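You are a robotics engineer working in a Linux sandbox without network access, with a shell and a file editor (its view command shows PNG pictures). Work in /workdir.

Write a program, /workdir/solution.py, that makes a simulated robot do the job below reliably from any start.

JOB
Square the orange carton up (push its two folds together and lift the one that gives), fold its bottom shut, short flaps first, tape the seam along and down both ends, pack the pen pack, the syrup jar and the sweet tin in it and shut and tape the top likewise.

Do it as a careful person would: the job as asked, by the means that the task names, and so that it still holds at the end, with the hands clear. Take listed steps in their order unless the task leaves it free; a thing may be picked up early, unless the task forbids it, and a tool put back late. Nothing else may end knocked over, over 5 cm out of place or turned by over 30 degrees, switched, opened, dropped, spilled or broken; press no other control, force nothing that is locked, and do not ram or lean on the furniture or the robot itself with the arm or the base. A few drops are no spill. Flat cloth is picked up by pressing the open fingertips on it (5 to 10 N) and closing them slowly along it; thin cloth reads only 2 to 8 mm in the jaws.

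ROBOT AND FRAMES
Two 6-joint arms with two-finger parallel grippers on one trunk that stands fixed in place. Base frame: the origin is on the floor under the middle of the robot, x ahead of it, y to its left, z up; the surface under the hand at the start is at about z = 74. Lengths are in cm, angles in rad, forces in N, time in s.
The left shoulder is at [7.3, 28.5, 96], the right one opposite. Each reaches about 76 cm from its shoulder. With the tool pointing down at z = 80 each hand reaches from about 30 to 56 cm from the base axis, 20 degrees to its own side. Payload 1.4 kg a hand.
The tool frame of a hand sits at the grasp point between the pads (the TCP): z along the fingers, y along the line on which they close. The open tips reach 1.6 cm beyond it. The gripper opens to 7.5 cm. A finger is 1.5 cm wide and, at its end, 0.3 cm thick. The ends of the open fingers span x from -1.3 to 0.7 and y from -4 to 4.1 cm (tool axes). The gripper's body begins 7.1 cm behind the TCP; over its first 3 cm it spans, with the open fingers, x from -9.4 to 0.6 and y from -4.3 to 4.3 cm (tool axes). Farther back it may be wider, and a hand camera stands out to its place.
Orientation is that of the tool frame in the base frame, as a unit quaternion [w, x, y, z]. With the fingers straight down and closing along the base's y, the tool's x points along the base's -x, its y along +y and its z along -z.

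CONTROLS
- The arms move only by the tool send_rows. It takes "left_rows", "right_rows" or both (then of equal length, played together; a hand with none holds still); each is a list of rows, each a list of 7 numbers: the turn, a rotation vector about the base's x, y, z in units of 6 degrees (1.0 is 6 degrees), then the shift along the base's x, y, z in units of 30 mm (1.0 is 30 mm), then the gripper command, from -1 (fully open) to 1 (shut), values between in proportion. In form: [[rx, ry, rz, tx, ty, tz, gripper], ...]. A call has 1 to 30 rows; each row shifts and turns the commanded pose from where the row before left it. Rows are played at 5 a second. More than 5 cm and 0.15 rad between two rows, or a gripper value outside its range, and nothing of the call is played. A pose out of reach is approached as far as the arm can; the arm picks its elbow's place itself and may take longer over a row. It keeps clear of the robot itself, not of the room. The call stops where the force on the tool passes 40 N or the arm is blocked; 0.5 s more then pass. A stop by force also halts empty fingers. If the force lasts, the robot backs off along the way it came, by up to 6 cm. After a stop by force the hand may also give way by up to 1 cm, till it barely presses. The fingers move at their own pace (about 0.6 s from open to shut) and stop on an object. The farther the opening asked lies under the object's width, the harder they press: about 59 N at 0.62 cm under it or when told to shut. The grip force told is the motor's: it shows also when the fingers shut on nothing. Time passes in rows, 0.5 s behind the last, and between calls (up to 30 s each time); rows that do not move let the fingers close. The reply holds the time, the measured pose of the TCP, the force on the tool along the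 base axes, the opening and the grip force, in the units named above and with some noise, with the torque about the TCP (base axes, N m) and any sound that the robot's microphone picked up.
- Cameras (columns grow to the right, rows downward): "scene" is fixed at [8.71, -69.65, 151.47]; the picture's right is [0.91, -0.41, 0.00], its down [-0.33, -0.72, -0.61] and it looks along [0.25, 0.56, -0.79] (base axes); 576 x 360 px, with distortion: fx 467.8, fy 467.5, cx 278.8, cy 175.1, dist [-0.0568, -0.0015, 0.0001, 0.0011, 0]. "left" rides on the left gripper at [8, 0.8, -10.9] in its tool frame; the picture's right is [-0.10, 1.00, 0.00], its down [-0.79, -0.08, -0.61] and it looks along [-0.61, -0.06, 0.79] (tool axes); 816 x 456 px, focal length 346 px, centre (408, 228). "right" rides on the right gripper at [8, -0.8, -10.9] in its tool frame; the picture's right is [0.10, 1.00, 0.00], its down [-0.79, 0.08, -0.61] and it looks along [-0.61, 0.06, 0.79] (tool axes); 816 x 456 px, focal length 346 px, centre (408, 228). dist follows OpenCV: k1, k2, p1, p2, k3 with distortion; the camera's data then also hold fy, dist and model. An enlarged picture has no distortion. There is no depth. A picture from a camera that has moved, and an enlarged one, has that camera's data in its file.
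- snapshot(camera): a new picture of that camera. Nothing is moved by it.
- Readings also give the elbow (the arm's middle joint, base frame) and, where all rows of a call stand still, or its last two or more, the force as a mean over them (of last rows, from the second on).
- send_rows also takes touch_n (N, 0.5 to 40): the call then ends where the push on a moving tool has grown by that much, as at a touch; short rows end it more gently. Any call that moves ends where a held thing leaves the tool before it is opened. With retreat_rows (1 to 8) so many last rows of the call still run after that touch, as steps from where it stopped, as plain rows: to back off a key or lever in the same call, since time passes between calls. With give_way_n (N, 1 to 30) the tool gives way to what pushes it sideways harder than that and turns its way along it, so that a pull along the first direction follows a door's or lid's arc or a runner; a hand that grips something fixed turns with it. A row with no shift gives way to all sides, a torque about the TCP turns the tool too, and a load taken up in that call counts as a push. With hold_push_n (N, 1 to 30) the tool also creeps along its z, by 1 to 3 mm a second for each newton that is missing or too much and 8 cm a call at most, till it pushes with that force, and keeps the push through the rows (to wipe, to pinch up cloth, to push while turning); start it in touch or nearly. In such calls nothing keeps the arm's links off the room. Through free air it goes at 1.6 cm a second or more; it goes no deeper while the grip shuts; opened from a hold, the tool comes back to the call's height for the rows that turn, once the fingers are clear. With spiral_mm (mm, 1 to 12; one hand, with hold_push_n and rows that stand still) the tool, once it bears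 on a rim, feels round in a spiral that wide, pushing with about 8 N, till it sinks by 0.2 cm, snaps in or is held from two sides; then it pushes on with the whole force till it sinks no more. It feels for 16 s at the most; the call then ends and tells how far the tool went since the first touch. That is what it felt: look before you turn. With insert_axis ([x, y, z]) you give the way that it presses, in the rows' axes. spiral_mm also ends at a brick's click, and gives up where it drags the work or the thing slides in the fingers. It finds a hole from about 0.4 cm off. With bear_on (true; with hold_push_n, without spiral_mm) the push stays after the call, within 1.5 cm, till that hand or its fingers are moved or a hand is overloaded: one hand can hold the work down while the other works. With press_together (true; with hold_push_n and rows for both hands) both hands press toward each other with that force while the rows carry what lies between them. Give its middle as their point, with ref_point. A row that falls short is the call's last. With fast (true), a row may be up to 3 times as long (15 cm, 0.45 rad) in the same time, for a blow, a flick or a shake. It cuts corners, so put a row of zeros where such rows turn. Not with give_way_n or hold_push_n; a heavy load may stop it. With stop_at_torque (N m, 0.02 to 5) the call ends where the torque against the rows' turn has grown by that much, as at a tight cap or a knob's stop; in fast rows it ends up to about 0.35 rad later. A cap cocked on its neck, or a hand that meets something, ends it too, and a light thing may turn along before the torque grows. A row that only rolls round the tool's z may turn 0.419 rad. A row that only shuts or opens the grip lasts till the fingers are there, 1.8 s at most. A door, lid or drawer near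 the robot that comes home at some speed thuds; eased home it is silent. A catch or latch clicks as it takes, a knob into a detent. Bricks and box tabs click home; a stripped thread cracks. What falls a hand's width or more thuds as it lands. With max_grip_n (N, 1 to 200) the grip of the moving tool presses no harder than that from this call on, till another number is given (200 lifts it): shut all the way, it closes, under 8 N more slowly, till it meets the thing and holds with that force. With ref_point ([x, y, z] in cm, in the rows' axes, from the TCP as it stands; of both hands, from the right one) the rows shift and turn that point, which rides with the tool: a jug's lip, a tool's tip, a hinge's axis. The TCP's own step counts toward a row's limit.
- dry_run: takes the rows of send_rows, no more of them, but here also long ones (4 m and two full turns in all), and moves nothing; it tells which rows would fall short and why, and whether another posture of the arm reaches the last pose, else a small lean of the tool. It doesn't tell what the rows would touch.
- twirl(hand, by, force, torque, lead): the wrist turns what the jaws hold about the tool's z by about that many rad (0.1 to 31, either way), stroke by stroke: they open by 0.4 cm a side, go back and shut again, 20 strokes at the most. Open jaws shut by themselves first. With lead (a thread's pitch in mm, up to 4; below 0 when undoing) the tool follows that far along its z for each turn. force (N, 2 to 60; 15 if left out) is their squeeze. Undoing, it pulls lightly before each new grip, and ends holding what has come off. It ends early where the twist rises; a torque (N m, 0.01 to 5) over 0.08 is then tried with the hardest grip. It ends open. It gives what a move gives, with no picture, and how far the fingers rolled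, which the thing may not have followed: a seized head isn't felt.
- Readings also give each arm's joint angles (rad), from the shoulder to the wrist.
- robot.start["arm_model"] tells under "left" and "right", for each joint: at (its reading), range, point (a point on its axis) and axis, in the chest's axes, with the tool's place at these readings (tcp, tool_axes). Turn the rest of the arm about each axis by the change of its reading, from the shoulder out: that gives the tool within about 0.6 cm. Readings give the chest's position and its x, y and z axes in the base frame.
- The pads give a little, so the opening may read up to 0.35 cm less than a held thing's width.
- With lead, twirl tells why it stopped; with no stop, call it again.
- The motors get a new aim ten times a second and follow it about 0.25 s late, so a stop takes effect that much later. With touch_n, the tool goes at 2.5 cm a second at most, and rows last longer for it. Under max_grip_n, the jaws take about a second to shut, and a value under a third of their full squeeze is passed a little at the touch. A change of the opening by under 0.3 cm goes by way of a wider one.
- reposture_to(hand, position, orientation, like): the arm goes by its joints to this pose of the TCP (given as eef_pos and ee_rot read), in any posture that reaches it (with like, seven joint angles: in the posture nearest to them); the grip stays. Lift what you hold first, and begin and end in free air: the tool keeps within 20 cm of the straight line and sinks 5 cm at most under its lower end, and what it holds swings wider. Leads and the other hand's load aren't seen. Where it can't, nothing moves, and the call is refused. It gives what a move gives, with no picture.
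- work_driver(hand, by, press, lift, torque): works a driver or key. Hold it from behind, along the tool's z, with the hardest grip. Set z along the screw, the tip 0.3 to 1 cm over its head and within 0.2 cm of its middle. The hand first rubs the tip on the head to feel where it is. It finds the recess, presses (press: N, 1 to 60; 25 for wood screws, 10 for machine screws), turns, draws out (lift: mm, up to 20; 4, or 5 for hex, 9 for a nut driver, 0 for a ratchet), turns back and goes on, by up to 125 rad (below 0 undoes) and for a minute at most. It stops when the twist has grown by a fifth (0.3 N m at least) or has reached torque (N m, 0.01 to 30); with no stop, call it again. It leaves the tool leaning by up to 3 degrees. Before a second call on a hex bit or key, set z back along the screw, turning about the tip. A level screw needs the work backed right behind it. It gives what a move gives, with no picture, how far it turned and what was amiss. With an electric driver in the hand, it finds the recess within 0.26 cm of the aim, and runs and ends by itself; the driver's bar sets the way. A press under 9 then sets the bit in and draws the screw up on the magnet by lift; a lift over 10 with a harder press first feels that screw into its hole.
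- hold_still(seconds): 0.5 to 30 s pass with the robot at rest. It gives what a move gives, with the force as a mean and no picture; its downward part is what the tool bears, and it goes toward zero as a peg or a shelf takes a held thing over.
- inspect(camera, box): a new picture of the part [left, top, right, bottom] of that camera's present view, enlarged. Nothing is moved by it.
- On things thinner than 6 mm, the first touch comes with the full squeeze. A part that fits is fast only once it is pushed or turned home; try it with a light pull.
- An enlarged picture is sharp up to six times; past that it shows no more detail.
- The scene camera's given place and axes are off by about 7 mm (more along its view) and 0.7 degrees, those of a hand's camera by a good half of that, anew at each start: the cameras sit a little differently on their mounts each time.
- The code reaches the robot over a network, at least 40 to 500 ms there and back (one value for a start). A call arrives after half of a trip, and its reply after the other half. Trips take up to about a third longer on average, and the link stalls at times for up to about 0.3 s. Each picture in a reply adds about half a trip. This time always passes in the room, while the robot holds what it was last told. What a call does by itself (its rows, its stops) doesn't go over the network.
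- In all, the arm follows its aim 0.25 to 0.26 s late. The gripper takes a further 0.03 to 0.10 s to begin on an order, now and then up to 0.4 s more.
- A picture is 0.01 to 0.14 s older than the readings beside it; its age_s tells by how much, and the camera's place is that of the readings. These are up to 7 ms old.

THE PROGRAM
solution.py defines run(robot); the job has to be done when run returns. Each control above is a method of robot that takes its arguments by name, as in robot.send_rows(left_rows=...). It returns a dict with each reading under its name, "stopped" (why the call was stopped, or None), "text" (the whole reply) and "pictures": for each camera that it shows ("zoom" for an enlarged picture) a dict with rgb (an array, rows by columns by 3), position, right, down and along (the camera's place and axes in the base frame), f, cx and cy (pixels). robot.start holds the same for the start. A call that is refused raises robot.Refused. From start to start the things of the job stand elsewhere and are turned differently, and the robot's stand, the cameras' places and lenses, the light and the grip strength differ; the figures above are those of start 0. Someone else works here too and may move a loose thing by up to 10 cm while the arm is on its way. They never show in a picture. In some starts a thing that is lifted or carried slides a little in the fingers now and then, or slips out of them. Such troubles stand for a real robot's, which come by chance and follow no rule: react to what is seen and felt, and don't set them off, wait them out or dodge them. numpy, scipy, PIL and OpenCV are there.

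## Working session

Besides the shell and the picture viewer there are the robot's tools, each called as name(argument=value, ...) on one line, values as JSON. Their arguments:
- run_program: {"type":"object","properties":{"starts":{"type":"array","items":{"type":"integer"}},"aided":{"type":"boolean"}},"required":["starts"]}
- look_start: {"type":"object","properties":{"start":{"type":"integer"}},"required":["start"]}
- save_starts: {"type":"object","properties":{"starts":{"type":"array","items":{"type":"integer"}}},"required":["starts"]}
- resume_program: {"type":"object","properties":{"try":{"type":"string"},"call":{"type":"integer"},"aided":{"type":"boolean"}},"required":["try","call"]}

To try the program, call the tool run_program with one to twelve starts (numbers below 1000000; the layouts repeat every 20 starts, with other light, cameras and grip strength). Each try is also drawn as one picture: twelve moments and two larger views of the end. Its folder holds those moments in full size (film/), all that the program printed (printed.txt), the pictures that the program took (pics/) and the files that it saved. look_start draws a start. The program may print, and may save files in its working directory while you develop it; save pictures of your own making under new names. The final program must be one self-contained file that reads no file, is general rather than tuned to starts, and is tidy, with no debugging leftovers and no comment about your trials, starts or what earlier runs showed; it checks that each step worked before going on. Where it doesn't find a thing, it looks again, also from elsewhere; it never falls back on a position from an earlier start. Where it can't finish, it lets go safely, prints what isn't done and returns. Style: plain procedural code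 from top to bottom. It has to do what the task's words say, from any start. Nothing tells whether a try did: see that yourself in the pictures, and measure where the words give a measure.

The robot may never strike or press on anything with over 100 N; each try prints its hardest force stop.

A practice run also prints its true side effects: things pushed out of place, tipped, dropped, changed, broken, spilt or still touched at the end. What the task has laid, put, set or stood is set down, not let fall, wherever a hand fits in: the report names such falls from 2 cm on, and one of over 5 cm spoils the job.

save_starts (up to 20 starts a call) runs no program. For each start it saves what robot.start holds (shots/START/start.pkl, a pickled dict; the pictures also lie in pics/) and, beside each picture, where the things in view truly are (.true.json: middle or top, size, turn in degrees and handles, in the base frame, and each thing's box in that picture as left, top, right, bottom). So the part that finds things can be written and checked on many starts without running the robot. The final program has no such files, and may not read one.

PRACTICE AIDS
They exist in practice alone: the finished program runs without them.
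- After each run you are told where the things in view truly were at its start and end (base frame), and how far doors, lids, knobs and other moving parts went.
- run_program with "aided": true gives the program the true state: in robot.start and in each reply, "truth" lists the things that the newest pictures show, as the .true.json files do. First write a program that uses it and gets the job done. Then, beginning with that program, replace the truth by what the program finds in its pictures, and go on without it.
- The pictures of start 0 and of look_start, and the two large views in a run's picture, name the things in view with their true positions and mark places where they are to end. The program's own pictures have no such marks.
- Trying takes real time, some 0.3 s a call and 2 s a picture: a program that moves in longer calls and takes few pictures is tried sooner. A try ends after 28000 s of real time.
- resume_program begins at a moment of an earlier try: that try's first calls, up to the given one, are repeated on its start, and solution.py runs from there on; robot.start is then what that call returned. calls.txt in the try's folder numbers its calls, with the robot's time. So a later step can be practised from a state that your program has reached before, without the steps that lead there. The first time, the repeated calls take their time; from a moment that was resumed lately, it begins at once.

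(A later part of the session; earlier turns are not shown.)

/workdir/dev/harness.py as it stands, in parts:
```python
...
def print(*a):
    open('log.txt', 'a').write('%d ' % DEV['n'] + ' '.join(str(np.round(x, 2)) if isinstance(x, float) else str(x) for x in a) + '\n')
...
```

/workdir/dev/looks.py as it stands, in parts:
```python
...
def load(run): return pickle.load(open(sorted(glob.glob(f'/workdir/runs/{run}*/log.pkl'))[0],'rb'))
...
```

```bash
cd /workdir && tail -c +28800 src/3_job.py; cat dev/harness.py dev/watch.py; cat mk lg
```

```text
(-5, 1, 48, 0, 1), pace=1.5)
    bear_on(-5, 0.8, 48, press=5.5)
    end_strip()
    move({"left": tip_at(spot(1, 5.7, top), tool(-60, 50, 15))}, {"left": tip_at(spot(1, 11, top + 4), tool(-60, 50, 15))})
    travel({"left": (vec(32, 27, 102), slant(0, 25, 0))})
    lower("right", GUN, taping_grip(*GUN_STAND))
    things[GUN] = GUN_STAND
    carton.update(left=90, right=90)
    check_seam()


def check_seam():
    """Notes whether the flaps lie shut, with tape along the seam and down both end walls."""
    views = locate_carton()
    settle(FAR_WATCH)
    views.append(aligned(look("right")))
    top = np.any([tape_shows(view, [(along, 0) for along in range(-9, 10, 2)]) for view in views[:2]], axis=0)
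    ends = [tape_shows(view, [(along, -depth) for depth in (1.1, 2.8, 4.4)]) for view, along in ((views[0], -10.9), (views[2], 10.9))]
    print("yellower", *DEV.pop("yellower"))
    state["taped"] = top.all() and np.all(ends) and min(carton["left"], carton["right"]) > 75


# ---------------------------------------------------------------- packing

def inside(name, rise, along, lean, across=0):
    """A step that holds a good so far over the carton's floor."""
    pose = grip_pose(name, spot(along, across, 0), carton["seam"], lean, 2 * across)
    return {"left": shifted(pose, Z * (0.7 + rise))}


def pack(name):
    lean, along, across = PACKING[name]
    pose = take("left", name, lambda place, yaw: packing_grip(name, place, yaw)[1])
    move({"left": shifted(pose, Z * 7)})
    # The hand with its camera is nearly as long as the carton: the good goes in first, then the hand moves forward to let the camera in.
    way_in = [inside(name, *at) for at in ((22, along / 2 + 1, 28), (14.5, along / 2 + 1, 16 + lean / 3), (13.5, along + 0.5, 12 + lean / 2),
                                           (10.5, along + 0.7, lean), (6, along, lean), (3.5, along, lean, across))]
    travel(way_in[0])
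    move(*way_in[1:], pace=1.5)
    move(inside(name, -1.5, along, lean, across), pace=0.8)
    print("floor", measured("left")[0][2] - state["pose"]["left"][0][2] - 1.5)
    if measured("left")[0][2] > state["pose"]["left"][0][2] + 2.8:
        raise Trouble(f"the {name} did not get down to the carton's floor")
    let_go("left", GOODS[name][1] + 1)
    del things[name]
    move(*way_in[::-1], gaps={"left": [state["gap"]["left"]] * 3 + [OPEN] * 3})


def lies_inside(name):
    """Whether a good is seen in the carton, from over its middle or from over its far half."""
    for along in (1, 5):
        settle(inside(name, 15, along, 30))
        if look_closely("left", name) and carton_gaps(outline(name, *things[name])).max() < -2:
            return True
    return False


# ---------------------------------------------------------------- the job

def back_off():
    """Draws the hands up and away from whatever they touch, and puts what they hold back where it was taken."""
    for hand in HANDS:
        if opening(hand) < 1.7 or not len(state["load"][hand]):
            let_go(hand, np.clip(opening(hand), 3, OPEN))
        position, axes = measured(hand)
        steps = [{hand: (position, axes)}]
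        for rise in range(1, 29, 3):
            pose = position + Z * rise - axes[:, 2] * 1.5, axes
            if leeway(hand, pose) < 0 or clearances(arm_balls(hand, joints_for(hand, steps[-1][hand])), NO_BALLS)[[0, 4]].min() > 2:
                break
            steps.append({hand: pose})
        move(*steps)
    for hand in HANDS:
        if len(state["load"][hand]):
            lower(hand, *state["origin"])


def attempt(what, step, done, review, tries=5):
    """Repeats a step until done() holds; after trouble the hands back off and review() finds things anew."""
    troubled = False
    for _ in range(tries):
        try:
            if troubled:
                back_off()
                review()
                troubled = False
            if not done():
                step()
            if done():
                return
        except Trouble as trouble:
            print(f"Trouble while trying to {what}: {trouble}.")
            troubled = True
    raise Defeat(f"several tries to {what} failed")


def put_in_place():
    attempt("stand the carton at the work place", lambda: carry(carton["posture"]), in_place, locate_carton)


def make_room():
    attempt("move the goods aside", park_next_good, goods_parked, lambda: find(*GOODS), tries=9)


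def erect():
    def square():
        attempt("slide the flat carton into place", place_flat, flat_in_place, locate_carton, tries=5)
        square_up()

    locate_carton()
    attempt("square the carton up", square, lambda: carton["posture"] == "tube", lambda: locate_carton("flat", "tube"))


def turn_to(posture):
    before = carton["posture"]
    attempt("turn the carton", lambda: carry(posture), lambda: carton["posture"] == posture, lambda: locate_carton(before, posture))


def open_flaps():
    return [wall for wall in FOLDING if carton[wall] < (80 if wall in SHORT_FLAPS else 36)]


def fold_flaps():
    def step():
        put_in_place()
        shut_flap(open_flaps()[0])

    attempt("fold the flaps", step, lambda: not open_flaps(), locate_carton, tries=12)


def gun_at(place, yaw):
    return np.linalg.norm(things[GUN][0] - place) < 2.5 and abs(wrap(things[GUN][1] - yaw)) < 10


def lay_gun(goal):
    def step():
        direct = shift_grip("right", GUN, *things[GUN], goal)[0] > 0
        shift("right", GUN, goal if direct else GUN_STAND)
        look_closely("right", GUN)

    attempt("move the tape gun", step, lambda: gun_at(*goal), lambda: find(GUN))


def tape_seam():
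    def step():
        put_in_place()
        lay_gun(GUN_STAND)
        tape()

    def review():
        find(GUN)
        check_seam()

    state["taped"] = False
    attempt("tape the seam", step, lambda: state["taped"], review, tries=7)


def pack_goods():
    def step():
        if parking_merit(name, *things[name]) < -0.5:
            shift("left", name, parking_place(name)[0])
        put_in_place()
        pack(name)
        locate_carton()

    def review():
        locate_carton()
        if name in things and lies_inside(name):
            del things[name]
        find(*[good for good in GOODS if good in things])

    for name in PACKING:
        attempt(f"pack the {name}", step, lambda: name not in things, review)


def survey():
    locate_carton()
    find(*GOODS, GUN)


STAGES = (("find the things", survey),
          ("move the goods aside", make_room),
          ("square the carton up", erect),
          ("stand it bottom up", lambda: turn_to("inverted")),
          ("fold its bottom shut", fold_flaps),
          ("tape its bottom", tape_seam),
          ("tip it on end", lambda: turn_to("on end")),
          ("stand it upright", lambda: turn_to("upright")),
          ("pack the goods", pack_goods),
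          ("fold its top shut", fold_flaps),
          ("tape its top", tape_seam),
          ("put the tape gun back", lambda: lay_gun(state["gun home"])))



def begin(robot):
    state.update(robot=robot, reply=robot.start, heard="", skew=0, adrift=set(), gap=dict.fromkeys(HANDS, OPEN),
                 load=dict.fromkeys(HANDS, NO_BALLS), error=dict.fromkeys(HANDS, np.zeros(6)), brightest=dict.fromkeys(HANDS, 0))
    state["pose"] = {hand: measured(hand) for hand in HANDS}
    carton.update(dict.fromkeys(WALLS, 0), posture="flat", centre=FLAT_PLACE, seam=0, shear=0)


def run(robot):
    begin(robot)
    for k, (_, stage) in enumerate(STAGES):
        try:
            stage()
        except (Trouble, Defeat) as reason:
            print(f"Stopped because {reason}. Not done: {', '.join(what for what, _ in STAGES[k:])}.")
            with suppress(Trouble):
                back_off()
            break
    with suppress(Trouble):
        settle(WATCH)

# ================================================================ development harness
import time, base64, pickle, builtins, traceback
np.set_printoptions(precision=1, suppress=True, linewidth=200)
DEV = {'n': 0, 'truth': {}, 'seen': set(), 'log': [], 'looks': [], 'marks': {}}
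def print(*a):
    open('log.txt', 'a').write('%d ' % DEV['n'] + ' '.join(str(np.round(x, 2)) if isinstance(x, float) else str(x) for x in a) + '\n')
def _note(r):
    if r.get('truth'):
        DEV['seen'] = set()
        for t in r['truth']:
            n = t['name'].replace('orange carton ', '').replace('red ', ''); DEV['truth'][n] = t; DEV['seen'].add(n)
_call = call
def call(control, **a):
    DEV['n'] += 1
    r = _call(control, **a); _note(r)
    DEV['log'].append({'n': DEV['n'], 'control': control, 'by': [f.name for f in traceback.extract_stack()[-7:-1]], **{k: v for k, v in r.items() if k not in ('pictures', 'text')}})
    odd = {k: v for k, v in r.items() if v and not k.startswith(('left_', 'right_', 'time', 'chest', 'text', 'pictures', 'truth', 'stops so', 'left joints', 'right joints')) and not (k == 'heard' and set(v.split(', ')) <= {'rip'})}
    if odd: print('  !', DEV['log'][-1]['by'][-4:], str(odd)[:230])
    return r
def truth_carton():
    T = DEV['truth']; p = carton['posture']; a = vec(*T['orange carton']['centre']); yaw = T['orange carton']['yaw']; out = {}
    P = lambda n: vec(*T[n]['centre'])
    if p == 'flat':
        return {'centre': (a + heading(yaw) * 7.5) * (1, 1, 0), 'seam': wrap(yaw + 90), **({'wall': T['left wall']['now'], 'tilt': T['orange carton'].get('tilt', 0), 'base': str(P('right wall'))} if DEV.get('film') else {})}
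    c = (a + P('back wall')) / 2 if {'orange carton', 'back wall'} <= DEV['fresh'] else (P('left wall') + P('right wall')) / 2
    if p in ('tube', 'on end'):
        seam = wrap(yaw + 90, 180)
        if p == 'on end': c = c - heading(seam) * 3.5
    else:
        seam = wrap(yaw, 180); k = ' bottom flap' if p == 'inverted' else ' top flap'
        out = {w: T[n + k]['now'] for w, n in zip(('left', 'right', 'far', 'near'), ('front', 'back') + (('left', 'right') if p == 'inverted' else ('right', 'left')))}
    return {'centre': c * (1, 1, 0), 'seam': seam, 'shear': (T['back wall']['now'] - 90) * (-1 if p in ('tube', 'upright') else 1), **out}
def show(c): return f"{c.get('posture', '')[:3]} {c['centre'][:2]} " + ' '.join(f"{k[:2]}{round(float(c[k]))}" for k in ('seam', 'shear', 'wall', 'tilt', *WALLS) if k in c and round(float(c[k])))
def mark(name):
    DEV['marks'][name] = pickle.dumps({'state': {k: v for k, v in state.items() if k not in ('robot', 'reply')}, 'carton': carton, 'things': things, 'n': DEV['n'], 'truth': DEV['truth'],
        'reply': {k: v for k, v in state['reply'].items() if k.startswith(('left_', 'right_'))}})
    print('==', name, '%ds' % state['reply'].get('time_s', 0), time.strftime('%T'))
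def run(robot):
    try:
        if RESUME:
            d = pickle.loads(base64.b64decode(RESUME)); state.update(d['state'], robot=robot, reply=d['reply']); carton.update(d['carton']); things.update(d['things']); DEV.update(n=d['n'], truth=d['truth'])
        else:
            _note(robot.start); begin(robot); state['scene'] = {k: v for k, v in robot.start['pictures']['scene'].items() if k != 'rgb'}
        experiment()
    except Exception as e:
        print('EXC', repr(e), [f'{f.name}:{f.lineno}' for f in traceback.extract_tb(e.__traceback__)][1:])
    finally:
        pickle.dump({k: DEV[k] for k in ('log', 'looks', 'marks')}, open('log.pkl', 'wb'))
_move = move
def peek(tag='', size=42, cam=None):
    c = state['scene']; p = carton['centre'] + Z * 88; q = np.array([c['right'], c['down'], c['along']]) @ (p - c['position']); u, v = q[:2] / q[2] * c['f'] + [c['cx'], c['cy']]; w = min(180, size * c['f'] / q[2] / 2)
    u = np.clip(u, w * 1.6, 576 - w * 1.6); v = np.clip(v, w, 360 - w)
    call('inspect', camera='scene', box=[int(u - w * 1.6), int(v - w), int(u + w * 1.6), int(v + w)]); DEV['fresh'] = DEV['seen']
    print(tag, show(truth_carton()), *[f"{h[0]} {(fingertip(h) - spot(0, 0, RIM.get(carton['posture'], 74))) @ turn(Z, carton['seam'])} F{vec(*state['reply'][h + '_ft_force']) @ turn(Z, carton['seam'])}" for h in HANDS])
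    if cam: call('snapshot', camera=cam)
def move(*steps, gaps=None, **k):
    if not DEV.get('film') or traceback.extract_stack()[-2].name == 'travel': return _move(*steps, gaps=gaps, **k)
    for i, s in enumerate(steps):
        _move(s, gaps={h: np.broadcast_to(g, len(steps))[i] for h, g in (gaps or {}).items()}, **k); peek(cam=DEV.get('cam'))
def steps(a=0, b=99):
    for k, (what, f) in list(enumerate(STAGES))[a:b + 1]:
        mark(str(k)); f()
    mark('end')
_look, _mc, _mt = look, match_carton, match_thing
def look(hand):
    v = _look(hand); DEV['fresh'] = DEV['seen'] | DEV.get('last', set()); DEV['last'] = DEV['seen']
    pic = {**{k: v[k] for k in ('position', 'right', 'down', 'along', 'f', 'cx', 'cy')}, 'rgb': cv2.imencode('.png', v['rgb'])[1]}
    DEV['looks'].append(dict(kind=traceback.extract_stack()[-2].name, n=DEV['n'], pic=pic, carton=dict(carton), things=dict(things), truth=dict(DEV['truth']), seen=set(DEV['seen']), error=dict(state['error']), pose={h: measured(h) for h in HANDS}, gap={h: opening(h) for h in HANDS}, hand=hand))
    return v
def match_carton(views, postures):
    ok = _mc(views, postures); s = ''
    if DEV['truth']:
        try:
            t = truth_carton(); DEV['looks'][-1]['true'] = {**carton, **t}
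            s = f"E{((carton['centre'] - t['centre']) @ turn(Z, t['seam']))[:2]} {carton['seam'] - t['seam']:.0f} {carton['shear'] - t.get('shear', carton['shear']):.0f}" + ''.join(f" {w[0]}{t[w]:.0f}" for w in ('near', 'far') if t.get(w, 0) > 5 and t['left'] < 20)
        except KeyError: pass
    print(show(carton) if ok else 'NO CARTON', DEV['share'], s); return ok
def match_thing(view, name, least):
    ok = _mt(view, name, least); s = ''; DEV['looks'][-1]['name'] = name
    if ok and name in DEV['truth']:
        t = DEV['truth'][name]; c = vec(*t['centre'][:2], 0) + turn(Z, t['yaw']) @ vec(-5.5, -2, 0) * (name == GUN); s = f"E{np.linalg.norm(things[name][0] - c):.1f}"
    print(name[-3:] if name != 'pen pack' else 'pen', *(['%.0f,%.0f' % tuple(things[name][0][:2]) + (',%.0f' % things[name][1]) * (MODELS[name][2] > 10)] if ok else ['NOT']), DEV['share'][1:], s); return ok
#!/usr/bin/env python3
# mk [rundir mark]: experiment() from stdin -> solution.py
import sys,glob,pickle,base64,ast,os
res=''
if len(sys.argv)>2:
    m=pickle.load(open(glob.glob('/workdir/runs/%s*/log.pkl'%sys.argv[1])[0],'rb'))['marks'][sys.argv[2]]
    res=base64.b64encode(m).decode();print('resume at call',pickle.loads(m)['n'])
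fs=sorted(glob.glob('/workdir/src/*.py'))+['/workdir/dev/harness.py']+['/workdir/dev/watch.py']
s=''.join(open(f).read() for f in fs)+'\nRESUME=%r\n'%res+sys.stdin.read()
ast.parse(s);open('/workdir/solution.py','w').write(s)
#!/bin/bash
# lg run keep-regex [from-call] [to-call]
cd /workdir; n=${1:-$(ls runs | sort -n | tail -1 | cut -d_ -f1)}
for d in runs/${n}*; do echo "#### ${d#runs/}"; awk -v a=${3:-0} -v b=${4:-99999} '$1>=a && $1<=b' $d/log.txt | grep -E "==|EXC|${2:-Trouble}" | sed "s/'//g; s/  */ /g; s/\[ /[/g; s/Trouble while trying to/T:/; s/(the readings.*//; s/; the commanded pose.*//; s/ [0-9]*s ..:..:..//; s/^\([0-9]*\) == \(.*\)/#\2@\1/; s/ the / /g" | tr '\n' '|'; echo; tail -n 4 $d/printed.txt; done; date
```

```bash
cd /workdir && cat src/2_see.py
```

```text
# ---------------------------------------------------------------- matching models to pictures

# The robot's own open fingers in the left camera's picture.
FINGERS = np.array([(135, 370), (312, 175), (325, 175), (338, 215), (338, 345), (505, 345), (484, 185), (500, 160), (545, 205), (655, 295),
                    (715, 370), (715, 456), (135, 456)])
# Middle and half width of the hue, and the least saturation.
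COLOURS = {"orange": (26, 14, 0.48), "red": (358, 11, 0.3), "green": (115, 35, 0.25)}
# How far a hand may be turned about its TCP (degrees) and shifted from where it is read, in the tool's axes.
HAND_ERROR = vec(2.5, 2.5, 2.5, 0.7, 0.7, 0.7)


def ramp(value, low, high):
    return np.clip((value - low) / (high - low), 0, 1)


def colour_maps(rgb):
    """How well each pixel has each colour, from 0 to 1, and its hue and saturation."""
    hue, saturation, value = cv2.split(cv2.cvtColor(cv2.GaussianBlur(np.float32(rgb), (0, 0), 0.8), cv2.COLOR_RGB2HSV))
    maps = {colour: ramp(np.abs(wrap(hue - middle)), width + 4, width - 2) * ramp(saturation, pale - 0.12, pale + 0.12)
            for colour, (middle, width, pale) in COLOURS.items()}
    dark = ramp(value / (cv2.morphologyEx(value, cv2.MORPH_CLOSE, np.ones((161, 161))) + 1), 0.62, 0.35) * ramp(saturation, 0.55, 0.4)
    return {**maps, "hue": hue, "saturation": saturation, "black": cv2.morphologyEx(dark, cv2.MORPH_CLOSE, np.ones((11, 11)))}


def remounted(view):
    """The true place of a hand's camera on its mount, from where the open fingertips stay dark in all its pictures."""
    position, axes = view["pose"]
    tips, seen = position + np.array([(0.6, -3.9, TIP), (0.6, 3.9, TIP)]) @ axes.T, []
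    expected = project(view, tips, np.zeros(6))
    for left, top in np.int32(expected) - 28:
        patch = state["brightest"][view["hand"]][top:top + 56, left:left + 56]
        rows, columns = np.nonzero(patch < np.percentile(patch, (5, 50)).mean())
        seen.append((left + columns[:15].mean(), top + rows[0]) if len(rows) else (0, 0))
    slopes = np.array([(project(view, tips + way, np.zeros(6)) - expected).ravel() for way in np.eye(3) * 0.1]).T * 10
    shift, misfit = np.linalg.lstsq(slopes, (seen - expected).ravel(), rcond=None)[:2]
    return view["position"] - shift * (np.linalg.norm(shift) < 1.3 and misfit[0] < 6)


def make_view(hand, picture, pose, gap):
    hidden = cv2.fillPoly(np.zeros(picture["rgb"].shape[:2], np.uint8), [FINGERS], 1)
    hidden = cv2.dilate(hidden, np.ones((17, 17 + int(35 * abs(OPEN - gap)))))[:, ::SIDE[hand]]
    if gap > OPEN - 0.06:
        state["brightest"][hand] = np.maximum(state["brightest"][hand], picture["rgb"].max(axis=2))
    view = {**picture, **colour_maps(picture["rgb"]), "hand": hand, "pose": pose, "free": hidden == 0, "error": state["error"][hand]}
    return {**view, "position": remounted(view)}


def look(hand):
    picture = call("snapshot", camera=hand)["pictures"][hand]
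    return make_view(hand, picture, measured(hand), opening(hand))


def project(view, points, error=None):
    """The pixels of points, allowing for the error of the hand that carries the camera."""
    position, axes = view["pose"]
    error = view["error"] if error is None else error
    twist = rotmat(axes @ np.radians(error[:3]))
    lens = position + axes @ error[3:] + twist @ (view["position"] - position)
    local = (points - lens) @ twist @ np.column_stack([view["right"], view["down"], view["along"]])
    return local[..., :2] / np.maximum(local[..., 2:], 1) * view["f"] + (view["cx"], view["cy"])


def sample(image, pixels):
    return cv2.remap(np.float32(image), np.float32(pixels), None, cv2.INTER_LINEAR)


def slab(middle, *edges):
    """The corners of a box with these three edges."""
    return middle + np.array(list(itertools.product((-0.5, 0.5), repeat=3))) @ np.array(edges)


def drum(middle, radius, bottom, top):
    return np.array([middle + heading(way) * radius + Z * z for way in range(0, 360, 20) for z in (bottom, top)])


def silhouette(size, parts):
    mask = np.zeros(size, np.uint8)
    for corners in parts:
        cv2.fillConvexPoly(mask, cv2.convexHull(np.int32(corners * 16)), 1, shift=4)
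    return mask


def edge_misses(view, colour, corners, starts, reach):
    """Points on the outline of a projected model, as weights of its corners; their normals; and how far out the colour ends at each."""
    weights, normals = [np.zeros(len(corners))], [X[:2]]
    for first, last in zip(starts, starts[1:]):
        hull = first + cv2.convexHull(np.float32(corners[first:last]), returnPoints=False)[:, 0]
        for a, b in zip(hull, np.roll(hull, -1)):
            side = corners[b] - corners[a]
            count = min(int(np.linalg.norm(side) / 6 + 0.6), 60)
            for share in (np.arange(count) + 0.5) / max(count, 1):
                weights.append(np.bincount([a, b], [1 - share, share], len(corners)))
                normals.append(unit(vec(side[1], -side[0])))
    weights, normals, offsets = np.array(weights), np.array(normals), np.arange(-reach - 4, reach + 5)
    lines = (weights @ corners)[:, None] + normals[:, None] * offsets[None, :, None]
    inside = cv2.morphologyEx(silhouette(view["free"].shape, np.split(corners, starts[1:-1])), cv2.MORPH_CLOSE, np.ones((5, 5)))
    free = cv2.erode(np.uint8(sample(view["free"], lines) > 0.99), np.ones((1, 7)))
    keep = (sample(inside, lines)[:, reach + 6] < 0.5) & (free[:, reach + 4] > 0)
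    steps = cv2.filter2D(sample(view[colour], lines), -1, np.float32([[1, 1, 2, 2, 0, -2, -2, -1, -1]]) / 6) * free
    best = offsets[np.argmax(steps * (1 - 0.5 * np.abs(offsets) / reach), axis=1)]
    near = np.maximum(steps, 0) ** 3 * (np.abs(offsets - best[:, None]) <= 2)
    misses = np.where(near.max(axis=1) > 0.25 ** 3, near @ offsets / (near.sum(axis=1) + 1e-9) + 0.8, 999)
    return weights[keep], normals[keep], misses[keep]


def fit(views, colour, shape, guess, spread, slack=1.0):
    """Lays the outline of a model on the edges of its colour, changing its values and the errors of the hands by no more than it must.

    The values are x, y, yaw and the arguments of shape, which gives the model's parts.
    Returns a score for comparing fits, the share of the visible outline that matches, the values and the errors.
    """
    def corners(values):
        return np.vstack(shape(*values[3:])) @ turn(Z, values[2]).T + vec(*values[:2], TABLE)

    size, starts = len(guess), np.cumsum([0] + [len(part) for part in shape(*guess[3:])])
    prior = np.concatenate([guess] + [view["error"] for view in views])
    values, spreads = prior, np.concatenate([spread] + [HAND_ERROR * slack] * len(views))
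    for reach in (40, 40, 25, 25, 15, 10, 6, 4):
        nudged = [values, *(values + np.eye(len(values)) * 0.01)]
        points = [corners(v[:size]) for v in nudged[:size + 1]]
        points += points[:1] * (len(values) - size)
        rows, wanted, hits = [np.diag(1 / spreads)], [(prior - values) / spreads], []
        for k, view in enumerate(views):
            drawn = np.array([project(view, p, v[size + 6 * k:][:6]) for v, p in zip(nudged, points)])
            weights, normals, misses = edge_misses(view, colour, drawn[0], starts, reach)
            trust = (misses < 999) / (1 + (misses * 2.5 / reach) ** 2) / (1.5 + reach / 5)
            rows.append(np.einsum("psk,sk,s->sp", weights @ (drawn[1:] - drawn[0]) * 100, normals, trust))
            wanted.append(misses * trust)
            hits.extend(np.abs(misses) < 2.5)
            view["drawn"] = weights @ drawn[0], misses
        values = values + np.linalg.lstsq(np.vstack(rows), np.concatenate(wanted), rcond=None)[0]
    share = sum(hits) / (len(hits) + 3)
    return share * sum(hits) ** 0.4, share, values[:size], values[size:].reshape(-1, 6)


def likely_places(views, colour, parts, yaws):
    """The few (x, y, yaw) at which a plan of the table, drawn from the views, looks most like the plan of the parts."""
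    x, y = np.meshgrid(np.arange(8, 76, 0.5), np.arange(-90, 50, 0.5))
    grid = np.dstack([x, y, np.full_like(x, TABLE + np.mean([part[:, 2].mean() for part in parts]))])
    shown, lacking = (np.max([sample(np.abs(level - view[colour]) * view["free"], project(view, grid)) for view in views], axis=0) for level in (0, 1))
    shown, likeness = shown * (1 - lacking), []
    for yaw in yaws:
        plan = silhouette((101, 101), [(part @ turn(Z, yaw).T)[:, :2] * 2 + 50 for part in parts])
        ring = cv2.dilate(plan, np.ones((11, 11))) - cv2.dilate(plan, np.ones((5, 5)))
        likeness.append(cv2.filter2D(shown - lacking / 2, -1, plan / plan.sum(), borderType=cv2.BORDER_CONSTANT)
                        + cv2.filter2D(lacking / 2 - shown, -1, ring / ring.sum(), borderType=cv2.BORDER_CONSTANT))
    likeness, places = np.array(likeness), []
    for _ in range(3):
        k, *cell = np.unravel_index(likeness.argmax(), likeness.shape)
        places.append(vec(*grid[tuple(cell)][:2], yaws[k]))
        likeness[np.ix_(np.abs(wrap(np.array(yaws) - yaws[k])) < 30)] -= 9 * (np.hypot(x - places[-1][0], y - places[-1][1]) < 6)
    return places


# ---------------------------------------------------------------- finding things

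def looking(target, way, dip, distance):
    """The pose in which the hand's camera sees the target between the open fingers, looking towards the heading way and down by dip."""
    axes = slant(way, 62 - dip, way)
    return target - (heading(way) * cos(dip) - Z * sin(dip)) * distance - axes @ vec(8, 0, -10.9), axes


# The two cameras see the work place from either side, and the right one its far end; the survey poses overlook the whole table.
WATCH = {"left": looking(WORK_PLACE + Z * 84, -55, 36, 47), "right": looking(WORK_PLACE + Z * 85.5, 50, 37, 46)}
FAR_WATCH = {"right": looking(vec(48, -3, 82), 100, 20, 28)}
SURVEYS = [{"left": looking(vec(46, 2, TABLE), -40, 47, 54), "right": looking(vec(44, -32, TABLE), 25, 47, 52)},
           {"left": looking(vec(42, 8, TABLE), 10, 55, 42), "right": looking(vec(42, -70, TABLE), -40, 47, 54)},
           {"left": looking(vec(34, 8, TABLE), 20, 55, 42), "right": looking(vec(38, -58, TABLE), -10, 55, 42)}]
# For each loose thing: its colour, its parts of that colour, and the turn after which it looks the same again.
MODELS = {"pen pack": ("black", [slab(Z * 1.1, X * 13, Y * 4.5, Z * 2.2)], 180),
          "syrup jar": ("red", [drum(0, 2.4, 2.5, 3.8)], 10),
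          "sweet tin": ("green", [drum(0, 2.6, 0, 2.8)], 10),
          GUN: ("red", [slab(vec(-3, 0, 2.9), X * 13, Y * 2.1, Z * 2.7), drum(GUN_ROLL, 3.7, 5.4, 5.5)], 360)}


def carton_parts(posture, shear, flaps):
    """The carton's panels, from its middle on the table and with its seam along x."""
    if posture == "flat":
        return [slab(Z * 0.4, X * 26.2, Y * 35.9 - Z * 0.2, Z * 0.7)]
    standing = posture in RIM
    long, short = (X * 10.68, heading(90 - shear) * 7.68) if standing else (turn(X, shear) @ Z * 10.68, Y * 7.68)
    axis, parts = Z if standing else -X, []
    middle = {"inverted": Z * 13.1, "upright": Z * 5.9, "tube": (long + 0.2) * Z, "on end": vec(3.5, 0, 10.9)}[posture]
    for wall, reach, span in (("far", long, short), ("near", -long, short), ("left", short, long), ("right", -short, long)):
        out = unit(reach - unit(span) * (reach @ unit(span)))
        half = 5.55 + WALLS[wall][2]
        parts.append(slab(middle + reach / 2 + out * 0.09, span * 2 - unit(span) * 0.36, axis * half * 2, reach + out * 0.18))
        for end, angle in ((1, flaps[wall] * standing), (-1, 90 * (posture in ("on end", "upright")))):
            way = axis * end * cos(angle) - out * sin(angle)
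            parts.append(slab(middle + reach + axis * end * half + way * 3.78, span * 2 - unit(span) * 0.7, way * 7.55, np.cross(way, unit(span)) * 0.35))
    return parts


def spot(along, across, height):
    """A point given from the middle of the carton: along its seam, to the left of it, and over the floor."""
    return carton["centre"] + turn(Z, carton["seam"]) @ vec(along, across, height)


def carton_shape(posture):
    return lambda shear, left, right: carton_parts(posture, shear, {**carton, "left": left, "right": right})


def carton_values():
    return vec(*carton["centre"][:2], carton["seam"], carton["shear"], *[45 * max(round(carton[hand] / 45), 0) for hand in HANDS])


def best_fit(views, colour, shape, guesses, spread, slack=1.0):
    return max((fit(views, colour, shape, guess, spread, slack) for guess in guesses), key=lambda match: match[0], default=(0, 0, None, None))


def match_carton(views, postures):
    """Notes the carton's posture, place and form, and the hands' errors, if its outline is found in the views."""
    matches = {}
    for posture in postures:
        known, shape = carton_values(), carton_shape(posture)
        places = likely_places(views, "orange", shape(0, *known[4:]), range(-80, 50, 10))
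        guesses = [known] + [np.r_[place, shear, known[4:]] for place, shear in ((places[0], 12), (places[0], -5), (places[1], 0))]
        matches[posture] = best_fit(views, "orange", shape, guesses, vec(5, 5, 15, 10, 20, 20))
    posture = max(matches, key=lambda posture: matches[posture][0])
    _, share, (x, y, seam, shear, left, right), errors = matches[posture]
    DEV["share"] = " ".join(f"{p[:2]}{m[1]:.2f}" for p, m in matches.items())
    if share >= 0.65:
        carton.update(posture=posture, centre=vec(x, y, 0), seam=seam, shear=shear, left=left, right=right)
        state["error"] = dict(zip(HANDS, errors))
    return share >= 0.65


def locate_carton(*postures):
    """Finds the carton with both cameras and returns their views; if postures are given, it may be in any of them."""
    for poses in ([SURVEYS[0], WATCH] if carton["posture"] == "flat" else [WATCH, SURVEYS[0]]) * 2:
        settle(poses)
        views = [{**look(hand), "error": np.zeros(6)} for hand in HANDS]
        if match_carton(views, postures or [carton["posture"]]):
            return [{**view, "error": state["error"][view["hand"]]} for view in views]
    raise Defeat("the carton is not to be seen in a posture that can be worked on")


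def aligned(view):
    """The view, with its hand's error put right by the carton if enough of that shows."""
    score, share, _, errors = fit([view], "orange", carton_shape(carton["posture"]), carton_values(), np.full(6, 0.01))
    return {**view, "error": errors[0]} if share > 0.65 and score > 3.5 else view


def sighted(hand, along):
    """Where a hand that is close by sees the middle of the carton's rim at a station: how far along and across from where it is noted.

    The hand's own error drops out of this. The view is returned too.
    """
    view, rim = {**look(hand), "error": np.zeros(6)}, RIM[carton["posture"]]
    _, share, (x, y, seam, *_), (error,) = fit([view], "orange", carton_shape(carton["posture"]), carton_values(), vec(1.5, 1.5, 4, 4, 6, 6))
    position, axes = view["pose"]
    seen = vec(x, y, rim) + heading(seam) * along - position - axes @ error[3:]
    offset = (position + seen @ rotmat(axes @ np.radians(error[:3])) - spot(along, 0, rim)) @ turn(Z, carton["seam"])
    print("sight", hand[0], share, offset)
    if share < 0.5:
        return 0, 0, view
    return *offset[:2], {**view, "error": np.r_[error[:3], axes[2] * (axes[2] @ error[3:])]}


def flap_edge(view, end):
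    """How far to the left of its noted place a hand sees the fluted edge of the standing long flap on its own side, near one end."""
    shifts = np.arange(-4, 4, 0.05)
    stations = [(along * end, 7.1) for along in np.arange(3, 9.5, 0.05)]
    brightness = np.log(carton_samples(view, "rgb", stations, 7.8 * SIDE[view["hand"]] + shifts)[..., 0] + 20)
    ripple = np.convolve(np.median(np.abs(brightness[6:] - brightness[:-6]), axis=0), np.ones(7) / 7, "same")
    print("edge", shifts[ripple.argmax()], ripple.max())
    return shifts[ripple.argmax()] * (ripple.max() > 0.2)


def plausible(view, name, x, y, yaw):
    """Whether a thing could lie here: within the hand's reach and, if it is the gun, with its roll of tape showing."""
    roll = sample(view["orange"], project(view, drum(vec(x, y, TABLE) + turn(Z, yaw) @ GUN_ROLL, 4.6, 2, 4.5)[None]))
    return np.hypot(*(shoulder(view["hand"])[:2] - (x, y))) < 76 and (name != GUN or roll.mean() > 0.2)


def match_thing(view, name, least):
    """Notes where a thing lies, if at least this share of its outline is found in the view."""
    colour, parts, period = MODELS[name]
    guesses = [vec(*things[name][0][:2], things[name][1])] if name in things else []
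    guesses += [place for place in likely_places([view], colour, parts, range(0, period, 10)) if plausible(view, name, *place)]
    _, share, values, _ = best_fit([view], colour, lambda: parts, guesses, vec(3, 3, 15), 0.4)
    DEV["share"] = f"{share:.2f}"
    if share >= least:
        things[name] = vec(*values[:2], 0), wrap(values[2], period)
    return share >= least


def look_closely(hand, name):
    return match_thing(look(hand), name, 0.5)


def find(*names):
    """Looks for loose things from one place after another: the right hand for the gun, the left hand for the goods."""
    missing = {name: HANDS[name == GUN] for name in names}
    for least, poses in itertools.product((0.75, 0.6), SURVEYS):
        settle({hand: poses[hand] for hand in missing.values()})
        views = {hand: aligned(look(hand)) for hand in HANDS if hand in missing.values()}
        missing = {name: hand for name, hand in missing.items() if not match_thing(views[hand], name, least)}
        if not missing:
            return
    raise Defeat(f"the {' and the '.join(missing)} cannot be found")


def carton_samples(view, key, stations, acrosses):
    """One of a view's maps at stations (along the seam, over the shut top), a row for each, and at these distances to the left of the seam."""
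    top = RIM[carton["posture"]] + 0.45
    return sample(view[key], project(view, np.array([[spot(along, across, top + rise) for across in acrosses] for along, rise in stations])))


def roller_seen(view):
    """Where the gun's roller hangs behind the far wall: to the left of the seam, and over the top. Its tape is yellower than the card."""
    rises, acrosses = np.arange(-2, 7, 0.1), np.arange(-8, 8, 0.1)
    hue, orange = (carton_samples(view, key, [(12, rise) for rise in rises], acrosses) for key in ("hue", "orange"))
    tape = (np.abs(hue - np.median(view["hue"][view["orange"] > 0.9]) - 5.5) < 3) * orange * (rises > -0.5)[:, None]
    pattern = np.full((29, 65), -0.5)
    pattern[6:, 8:-8] = 1
    likeness = cv2.filter2D(cv2.morphologyEx(tape, cv2.MORPH_CLOSE, np.ones((9, 1))), -1, pattern / (pattern > 0).sum(), borderType=cv2.BORDER_CONSTANT)
    row, column = np.unravel_index(likeness.argmax(), likeness.shape)
    DEV["share"] = likeness.max()
    if likeness.max() < 0.25:
        raise Trouble("the gun's roller is not to be seen over the seam")
    return vec(acrosses[column], rises[row] - 0.3)


def tape_shows(view, stations):
    """Whether the seam is yellower or, where the tape shines, paler than the card beside it, at each station."""
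    yellower, richer = (np.median(carton_samples(view, key, stations, np.linspace(-1.5, 1.5, 7)), axis=1)
                        - np.median(carton_samples(view, key, stations, (-5.5, -5, -4.5, -4, 4, 4.5, 5, 5.5)), axis=1) for key in ("hue", "saturation"))
    DEV.setdefault("yellower", []).append("".join(str(int(np.clip(round(v), 0, 9))) for v in np.maximum(yellower, 0) - 15 * richer))
    return np.maximum(yellower, 0) - 15 * richer > 2.5
```

```bash
cd /workdir && cat dev/calls.py; cat > /tmp/g.py <<'E'
import pickle,glob,numpy as np
for d in sorted(glob.glob('runs/07[4-7]*')):
    L=pickle.load(open(d+'/log.pkl','rb'))['log']
    g=[(l['n'],l['right_gripper_force'],l['right_finger_gap']) for l in L if 'right_finger_gap' in l and 1.7<l['right_finger_gap']<2.8 and l['right_gripper_force']>10]
    drops=[(l['n'],l['by'][-4:],l['stopped']) for l in L if l.get('stopped') and 'left the' in l['stopped']]
    if g: print(d, np.median([x[1] for x in g]), np.percentile([x[2] for x in g],[0,50,100]), drops)
E
python3 /tmp/g.py
```

```text
import sys,pickle,glob,numpy as np
from scipy.spatial.transform import Rotation
np.set_printoptions(precision=1,suppress=True,linewidth=220)
# calls.py run from to
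d=pickle.load(open(sorted(glob.glob('/workdir/runs/%s*/log.pkl'%sys.argv[1]))[0],'rb'))
for r in d['log']:
    if int(sys.argv[2])<=r['n']<=int(sys.argv[3]) and r['control']=='send_rows':
        o=[]
        for h in ('left','right'):
            w,x,y,z=r[h+'_ee_rot'];R=Rotation.from_quat([x,y,z,w]).as_matrix()
            o.append(f"{h[0]} tip{np.array(r[h+'_eef_pos'])+R[:,2]*1.6} F{np.array(r[h+'_ft_force'])} g{r[h+'_finger_gap']}")
        print(r['n'],[b for b in r['by'] if b not in('play','move','call','<lambda>')][-2:],r['time_s'],*o)
runs/074_start21 55.0 [2.11 2.18 2.22] [(33, ['travel', 'move', 'move', 'play'], 'stopped in row 2 (left hand): the held thing left the tool; the commanded pose is now the measured one')]
runs/074_start39 58.0 [2.18 2.18 2.18] []
runs/074_start42 51.0 [2.18 2.18 2.25] []
runs/074_start43 58.0 [2.18 2.18 2.26] []
runs/074_start44 52.0 [2.18 2.18 2.18] []
runs/076_start21 55.1 [2.18 2.18 2.2 ] [(231, ['travel', 'move', 'move', 'play'], 'stopped in row 2 (right hand): the held thing left the tool; the commanded pose is now the measured one')]
runs/076_start42 50.95 [2.18 2.18 2.25] []
runs/076_start44 51.9 [2.18 2.18 2.18] []
runs/076_start48 51.0 [2.18 2.18 2.18] [(488, ['travel', 'move', 'move', 'play'], 'stopped in row 21 (right hand): the held thing left the tool; the commanded pose is now the measured one')]
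runs/077_start21 55.0 [2.18 2.18 2.2 ] []
```

```bash
cd /workdir && cat > /tmp/g.py <<'E'
import pickle,glob,numpy as np
for d in sorted(glob.glob('runs/*')):
    try: L=pickle.load(open(d+'/log.pkl','rb'))['log']
    except Exception: continue
    drops=[(l['n'],l.get('by',[])[-5:-1],l['stopped'][:40], l.get('heard')) for l in L if isinstance(l,dict) and l.get('stopped') and 'left the' in l['stopped']]
    if drops: print(d, drops)
E
python3 /tmp/g.py | cut -c1-330 | tail -30
```

```text
runs/055_start15 [(304, ['lower', 'travel', 'move', 'move'], 'stopped in row 9 (right hand): the held ', 'thud')]
runs/062_start6 [(89, ['shut_flap', 'crease', 'move', 'move'], 'stopped in row 16 (right hand): the held', None), (90, ['shut_flap', 'crease', 'move', 'move'], 'stopped in row 1 (right hand): the held ', None)]
runs/067_start0 [(175, ['shut_flap', 'crease', 'move', 'move'], 'stopped in row 16 (left hand): the held ', None)]
runs/067_start4 [(140, ['attempt', 'back_off', 'move', 'move'], 'stopped in row 6 (right hand): the held ', None), (150, ['carry', 'travel', 'move', 'move'], 'stopped in row 9 (right hand): the held ', None)]
runs/068_start5 [(26, ['lower', 'travel', 'move', 'move'], 'stopped in row 1 (left hand): the held t', None)]
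runs/074_start21 [(33, ['lower', 'travel', 'move', 'move'], 'stopped in row 2 (left hand): the held t', None)]
runs/076_start21 [(231, ['lower', 'travel', 'move', 'move'], 'stopped in row 2 (right hand): the held ', None)]
runs/076_start48 [(488, ['lower', 'travel', 'move', 'move'], 'stopped in row 21 (right hand): the held', 'thud')]
```

```bash
cd /workdir && awk '$1>=215 && $1<=240' runs/076_start21/log.txt | cut -c1-260; echo; awk '$1>=470' runs/076_start48/log.txt | cut -c1-260; cat > /tmp/g.py <<'E'
import pickle,glob,numpy as np
for d,a,b in (('076_start21',222,232),('076_start48',480,490),('076_start48',220,232)):
    L=pickle.load(open('runs/'+d+'/log.pkl','rb'))['log']
    for l in L:
        if a<=l['n']<=b and 'right_eef_pos' in l: print(l['n'],[x for x in l['by'] if x not in ('move','play')][-2:],l['time_s'],l['right_eef_pos'],l['right_ft_force'],l['right_ft_torque'],l['right_finger_gap'],l.get('heard'))
    print()
E
python3 /tmp/g.py
```

```text
220 top end -10 11 [-1.6  0.6 -0. ]
226 near end 14 [ 0.1 -0.4 -0. ] 0
227   ! ['end_strip', 'move', 'move', 'play'] {'heard': 'snap'}
230   ! ['travel', 'move', 'move', 'play'] {'heard': 'thud'}
231   ! ['travel', 'move', 'move', 'play'] {'stopped': 'stopped in row 2 (right hand): the held thing left the tool; the commanded pose is now the measured one', 'stopped in row 2 (right hand)': 'the held thing left the tool; the commanded pose is now the meas
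231 Trouble while trying to tape the seam: stopped in row 2 (right hand): the held thing left the tool; the commanded pose is now the measured one.
238 gun NOT .39 
240 gun NOT .68 

477 top end -11 12 [-2.2  1.1 -0.9]
483   ! ['roll', 'move', 'move', 'play'] {'heard': 'rip, snap, rip'}
483 near end 16 [-1.4  0.1 -0.9] 1
484   ! ['end_strip', 'move', 'move', 'play'] {'heard': 'snap'}
488   ! ['travel', 'move', 'move', 'play'] {'stopped': 'stopped in row 21 (right hand): the held thing left the tool; the commanded pose is now the measured one', 'heard': 'thud', 'stopped in row 21 (right hand)': 'the held thing left the tool; the commanded p
488 Trouble while trying to tape the seam: stopped in row 21 (right hand): the held thing left the tool; the commanded pose is now the measured one.
495 gun NOT .08 
497 gun NOT .07 
499 gun NOT .06 
501 gun NOT .09 
503 gun NOT .07 
505 gun NOT .06 
505 EXC Defeat('the tape gun cannot be found') ['experiment:1572', 'steps:1549', 'tape_seam:1427', 'attempt:1357', 'review:1423', 'find:673']
222 ['bear_on', 'roll'] 434.1 [18.32, 11.17, 106.66] [-0.7, 2.4, -4.0] [0.25, 0.35, -0.08] 2.18 None
223 ['bear_on', 'roll'] 436.3 [18.57, 10.63, 107.24] [-2.7, 4.9, -1.1] [0.61, 1.0, 0.2] 2.18 rip
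224 ['bear_on', 'roll'] 437.3 [18.33, 10.29, 107.13] [-3.2, 5.5, -2.9] [0.68, 0.97, 0.16] 2.18 None
225 ['end_strip', 'roll'] 439.0 [18.17, 10.09, 105.05] [-3.5, 3.9, -2.3] [0.54, 1.01, 0.08] 2.18 rip
226 ['end_strip', 'roll'] 440.7 [18.11, 10.25, 102.07] [-6.2, 5.0, -1.4] [0.49, 1.04, -0.01] 2.18 rip
227 ['tape', 'end_strip'] 445.0 [22.45, 7.48, 120.4] [-1.9, -2.9, -8.6] [0.16, 0.08, -0.02] 2.18 snap
228 ['step', 'tape'] 447.8 [22.45, 7.48, 120.42] [-1.6, -1.4, -6.9] [0.11, 0.13, -0.02] 2.18 None
229 ['tape', 'travel'] 450.2 [22.44, 7.49, 120.43] [-1.0, -1.0, -5.8] [0.1, 0.11, 0.0] 2.18 None
230 ['lower', 'travel'] 457.5 [41.64, -31.01, 111.04] [-2.8, 0.5, -1.8] [-0.06, 0.1, -0.02] 1.43 thud
231 ['lower', 'travel'] 458.6 [41.97, -31.09, 111.09] [0.4, -0.2, 0.7] [0.02, -0.02, 0.0] 0.0 None
232 ['let_go', 'set_fingers'] 460.0 [41.97, -31.08, 111.09] [1.0, -0.9, -0.5] [0.03, -0.01, 0.0] 0.0 None

480 ['bear_on', 'roll'] 1009.0 [18.97, 12.43, 98.88] [-4.1, 6.6, -4.2] [0.58, 1.04, 0.14] 2.18 None
481 ['bear_on', 'roll'] 1010.1 [18.62, 11.99, 98.52] [-2.4, 6.6, -8.0] [0.72, 1.08, 0.34] 2.18 rip
482 ['end_strip', 'roll'] 1011.9 [18.53, 11.92, 96.35] [-5.0, 2.3, -2.0] [0.47, 1.05, 0.1] 2.18 rip
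483 ['end_strip', 'roll'] 1013.8 [18.5, 11.92, 93.56] [-6.7, 3.0, -1.4] [0.49, 1.08, 0.02] 2.18 rip, snap, rip
484 ['tape', 'end_strip'] 1018.2 [23.27, 9.42, 112.09] [-0.5, -0.8, -7.7] [0.25, 0.1, -0.03] 2.18 snap
485 ['step', 'tape'] 1021.1 [23.27, 9.42, 112.12] [-1.0, 0.2, -5.3] [0.14, 0.15, -0.04] 2.18 None
486 ['tape', 'travel'] 1023.7 [23.28, 9.42, 112.14] [-0.4, -0.8, -4.4] [0.13, 0.13, -0.01] 2.18 None
487 ['lower', 'travel'] 1031.5 [37.01, -19.16, 114.98] [-1.6, 0.1, -7.3] [0.16, -0.11, -0.05] 2.18 None
488 ['lower', 'travel'] 1036.7 [43.1, -37.23, 96.81] [3.7, -1.7, 0.0] [0.02, -0.09, -0.03] 0.0 thud
489 ['let_go', 'set_fingers'] 1038.3 [43.11, -37.22, 96.82] [0.3, -0.6, -1.2] [0.03, 0.0, -0.01] 0.0 None
490 ['attempt', 'back_off'] 1039.4 [43.11, -37.22, 96.83] [0.2, -1.0, -1.5] [0.01, 0.0, -0.02] 0.0 None

220 ['start_strip', 'roll'] 451.5 [50.55, -6.27, 106.96] [-4.5, 0.4, -6.0] [0.06, 0.19, -0.08] 2.18 None
221 ['bear_on', 'roll'] 452.8 [48.87, -5.71, 106.91] [3.8, -0.3, -2.2] [0.03, 0.26, 0.06] 2.18 None
222 ['bear_on', 'roll'] 456.4 [48.49, -5.52, 106.87] [13.2, -3.4, -0.6] [-0.61, -0.97, -0.09] 2.18 None
223 ['bear_on', 'roll'] 457.5 [48.5, -5.54, 106.85] [9.5, -3.5, -2.9] [-0.57, -0.99, -0.2] 2.18 None
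224 ['start_strip', 'roll'] 460.2 [51.85, -3.42, 106.81] [-10.7, -3.6, -7.8] [0.12, 0.15, 0.05] 2.18 None
225 ['bear_on', 'roll'] 461.5 [50.3, -2.58, 106.71] [11.1, 3.1, -1.0] [-0.13, 0.26, 0.0] 2.18 None
226 ['bear_on', 'roll'] 465.0 [49.86, -2.5, 106.75] [10.5, -2.1, -2.8] [-0.39, -1.12, -0.07] 2.18 None
227 ['bear_on', 'roll'] 466.1 [49.87, -2.5, 106.74] [10.7, -2.7, -3.2] [-0.38, -1.05, -0.1] 2.18 None
228 ['start_strip', 'roll'] 468.8 [51.09, -5.05, 106.87] [2.0, 1.3, -3.7] [-0.01, 0.36, -0.12] 2.18 rip
229 ['bear_on', 'roll'] 470.1 [49.48, -4.29, 106.9] [5.8, 1.7, -2.0] [0.02, 0.2, 0.06] 2.18 None
230 ['bear_on', 'roll'] 473.0 [49.2, -4.15, 106.76] [8.0, -3.2, -2.5] [-0.46, -0.7, -0.09] 2.18 None
231 ['bear_on', 'roll'] 474.1 [49.22, -4.16, 106.75] [8.0, -3.2, -2.4] [-0.45, -0.73, -0.12] 2.18 None
232 ['start_strip', 'roll'] 475.9 [49.28, -4.02, 108.26] [2.6, -4.7, -8.3] [-0.43, -0.97, -0.02] 2.18 None
```

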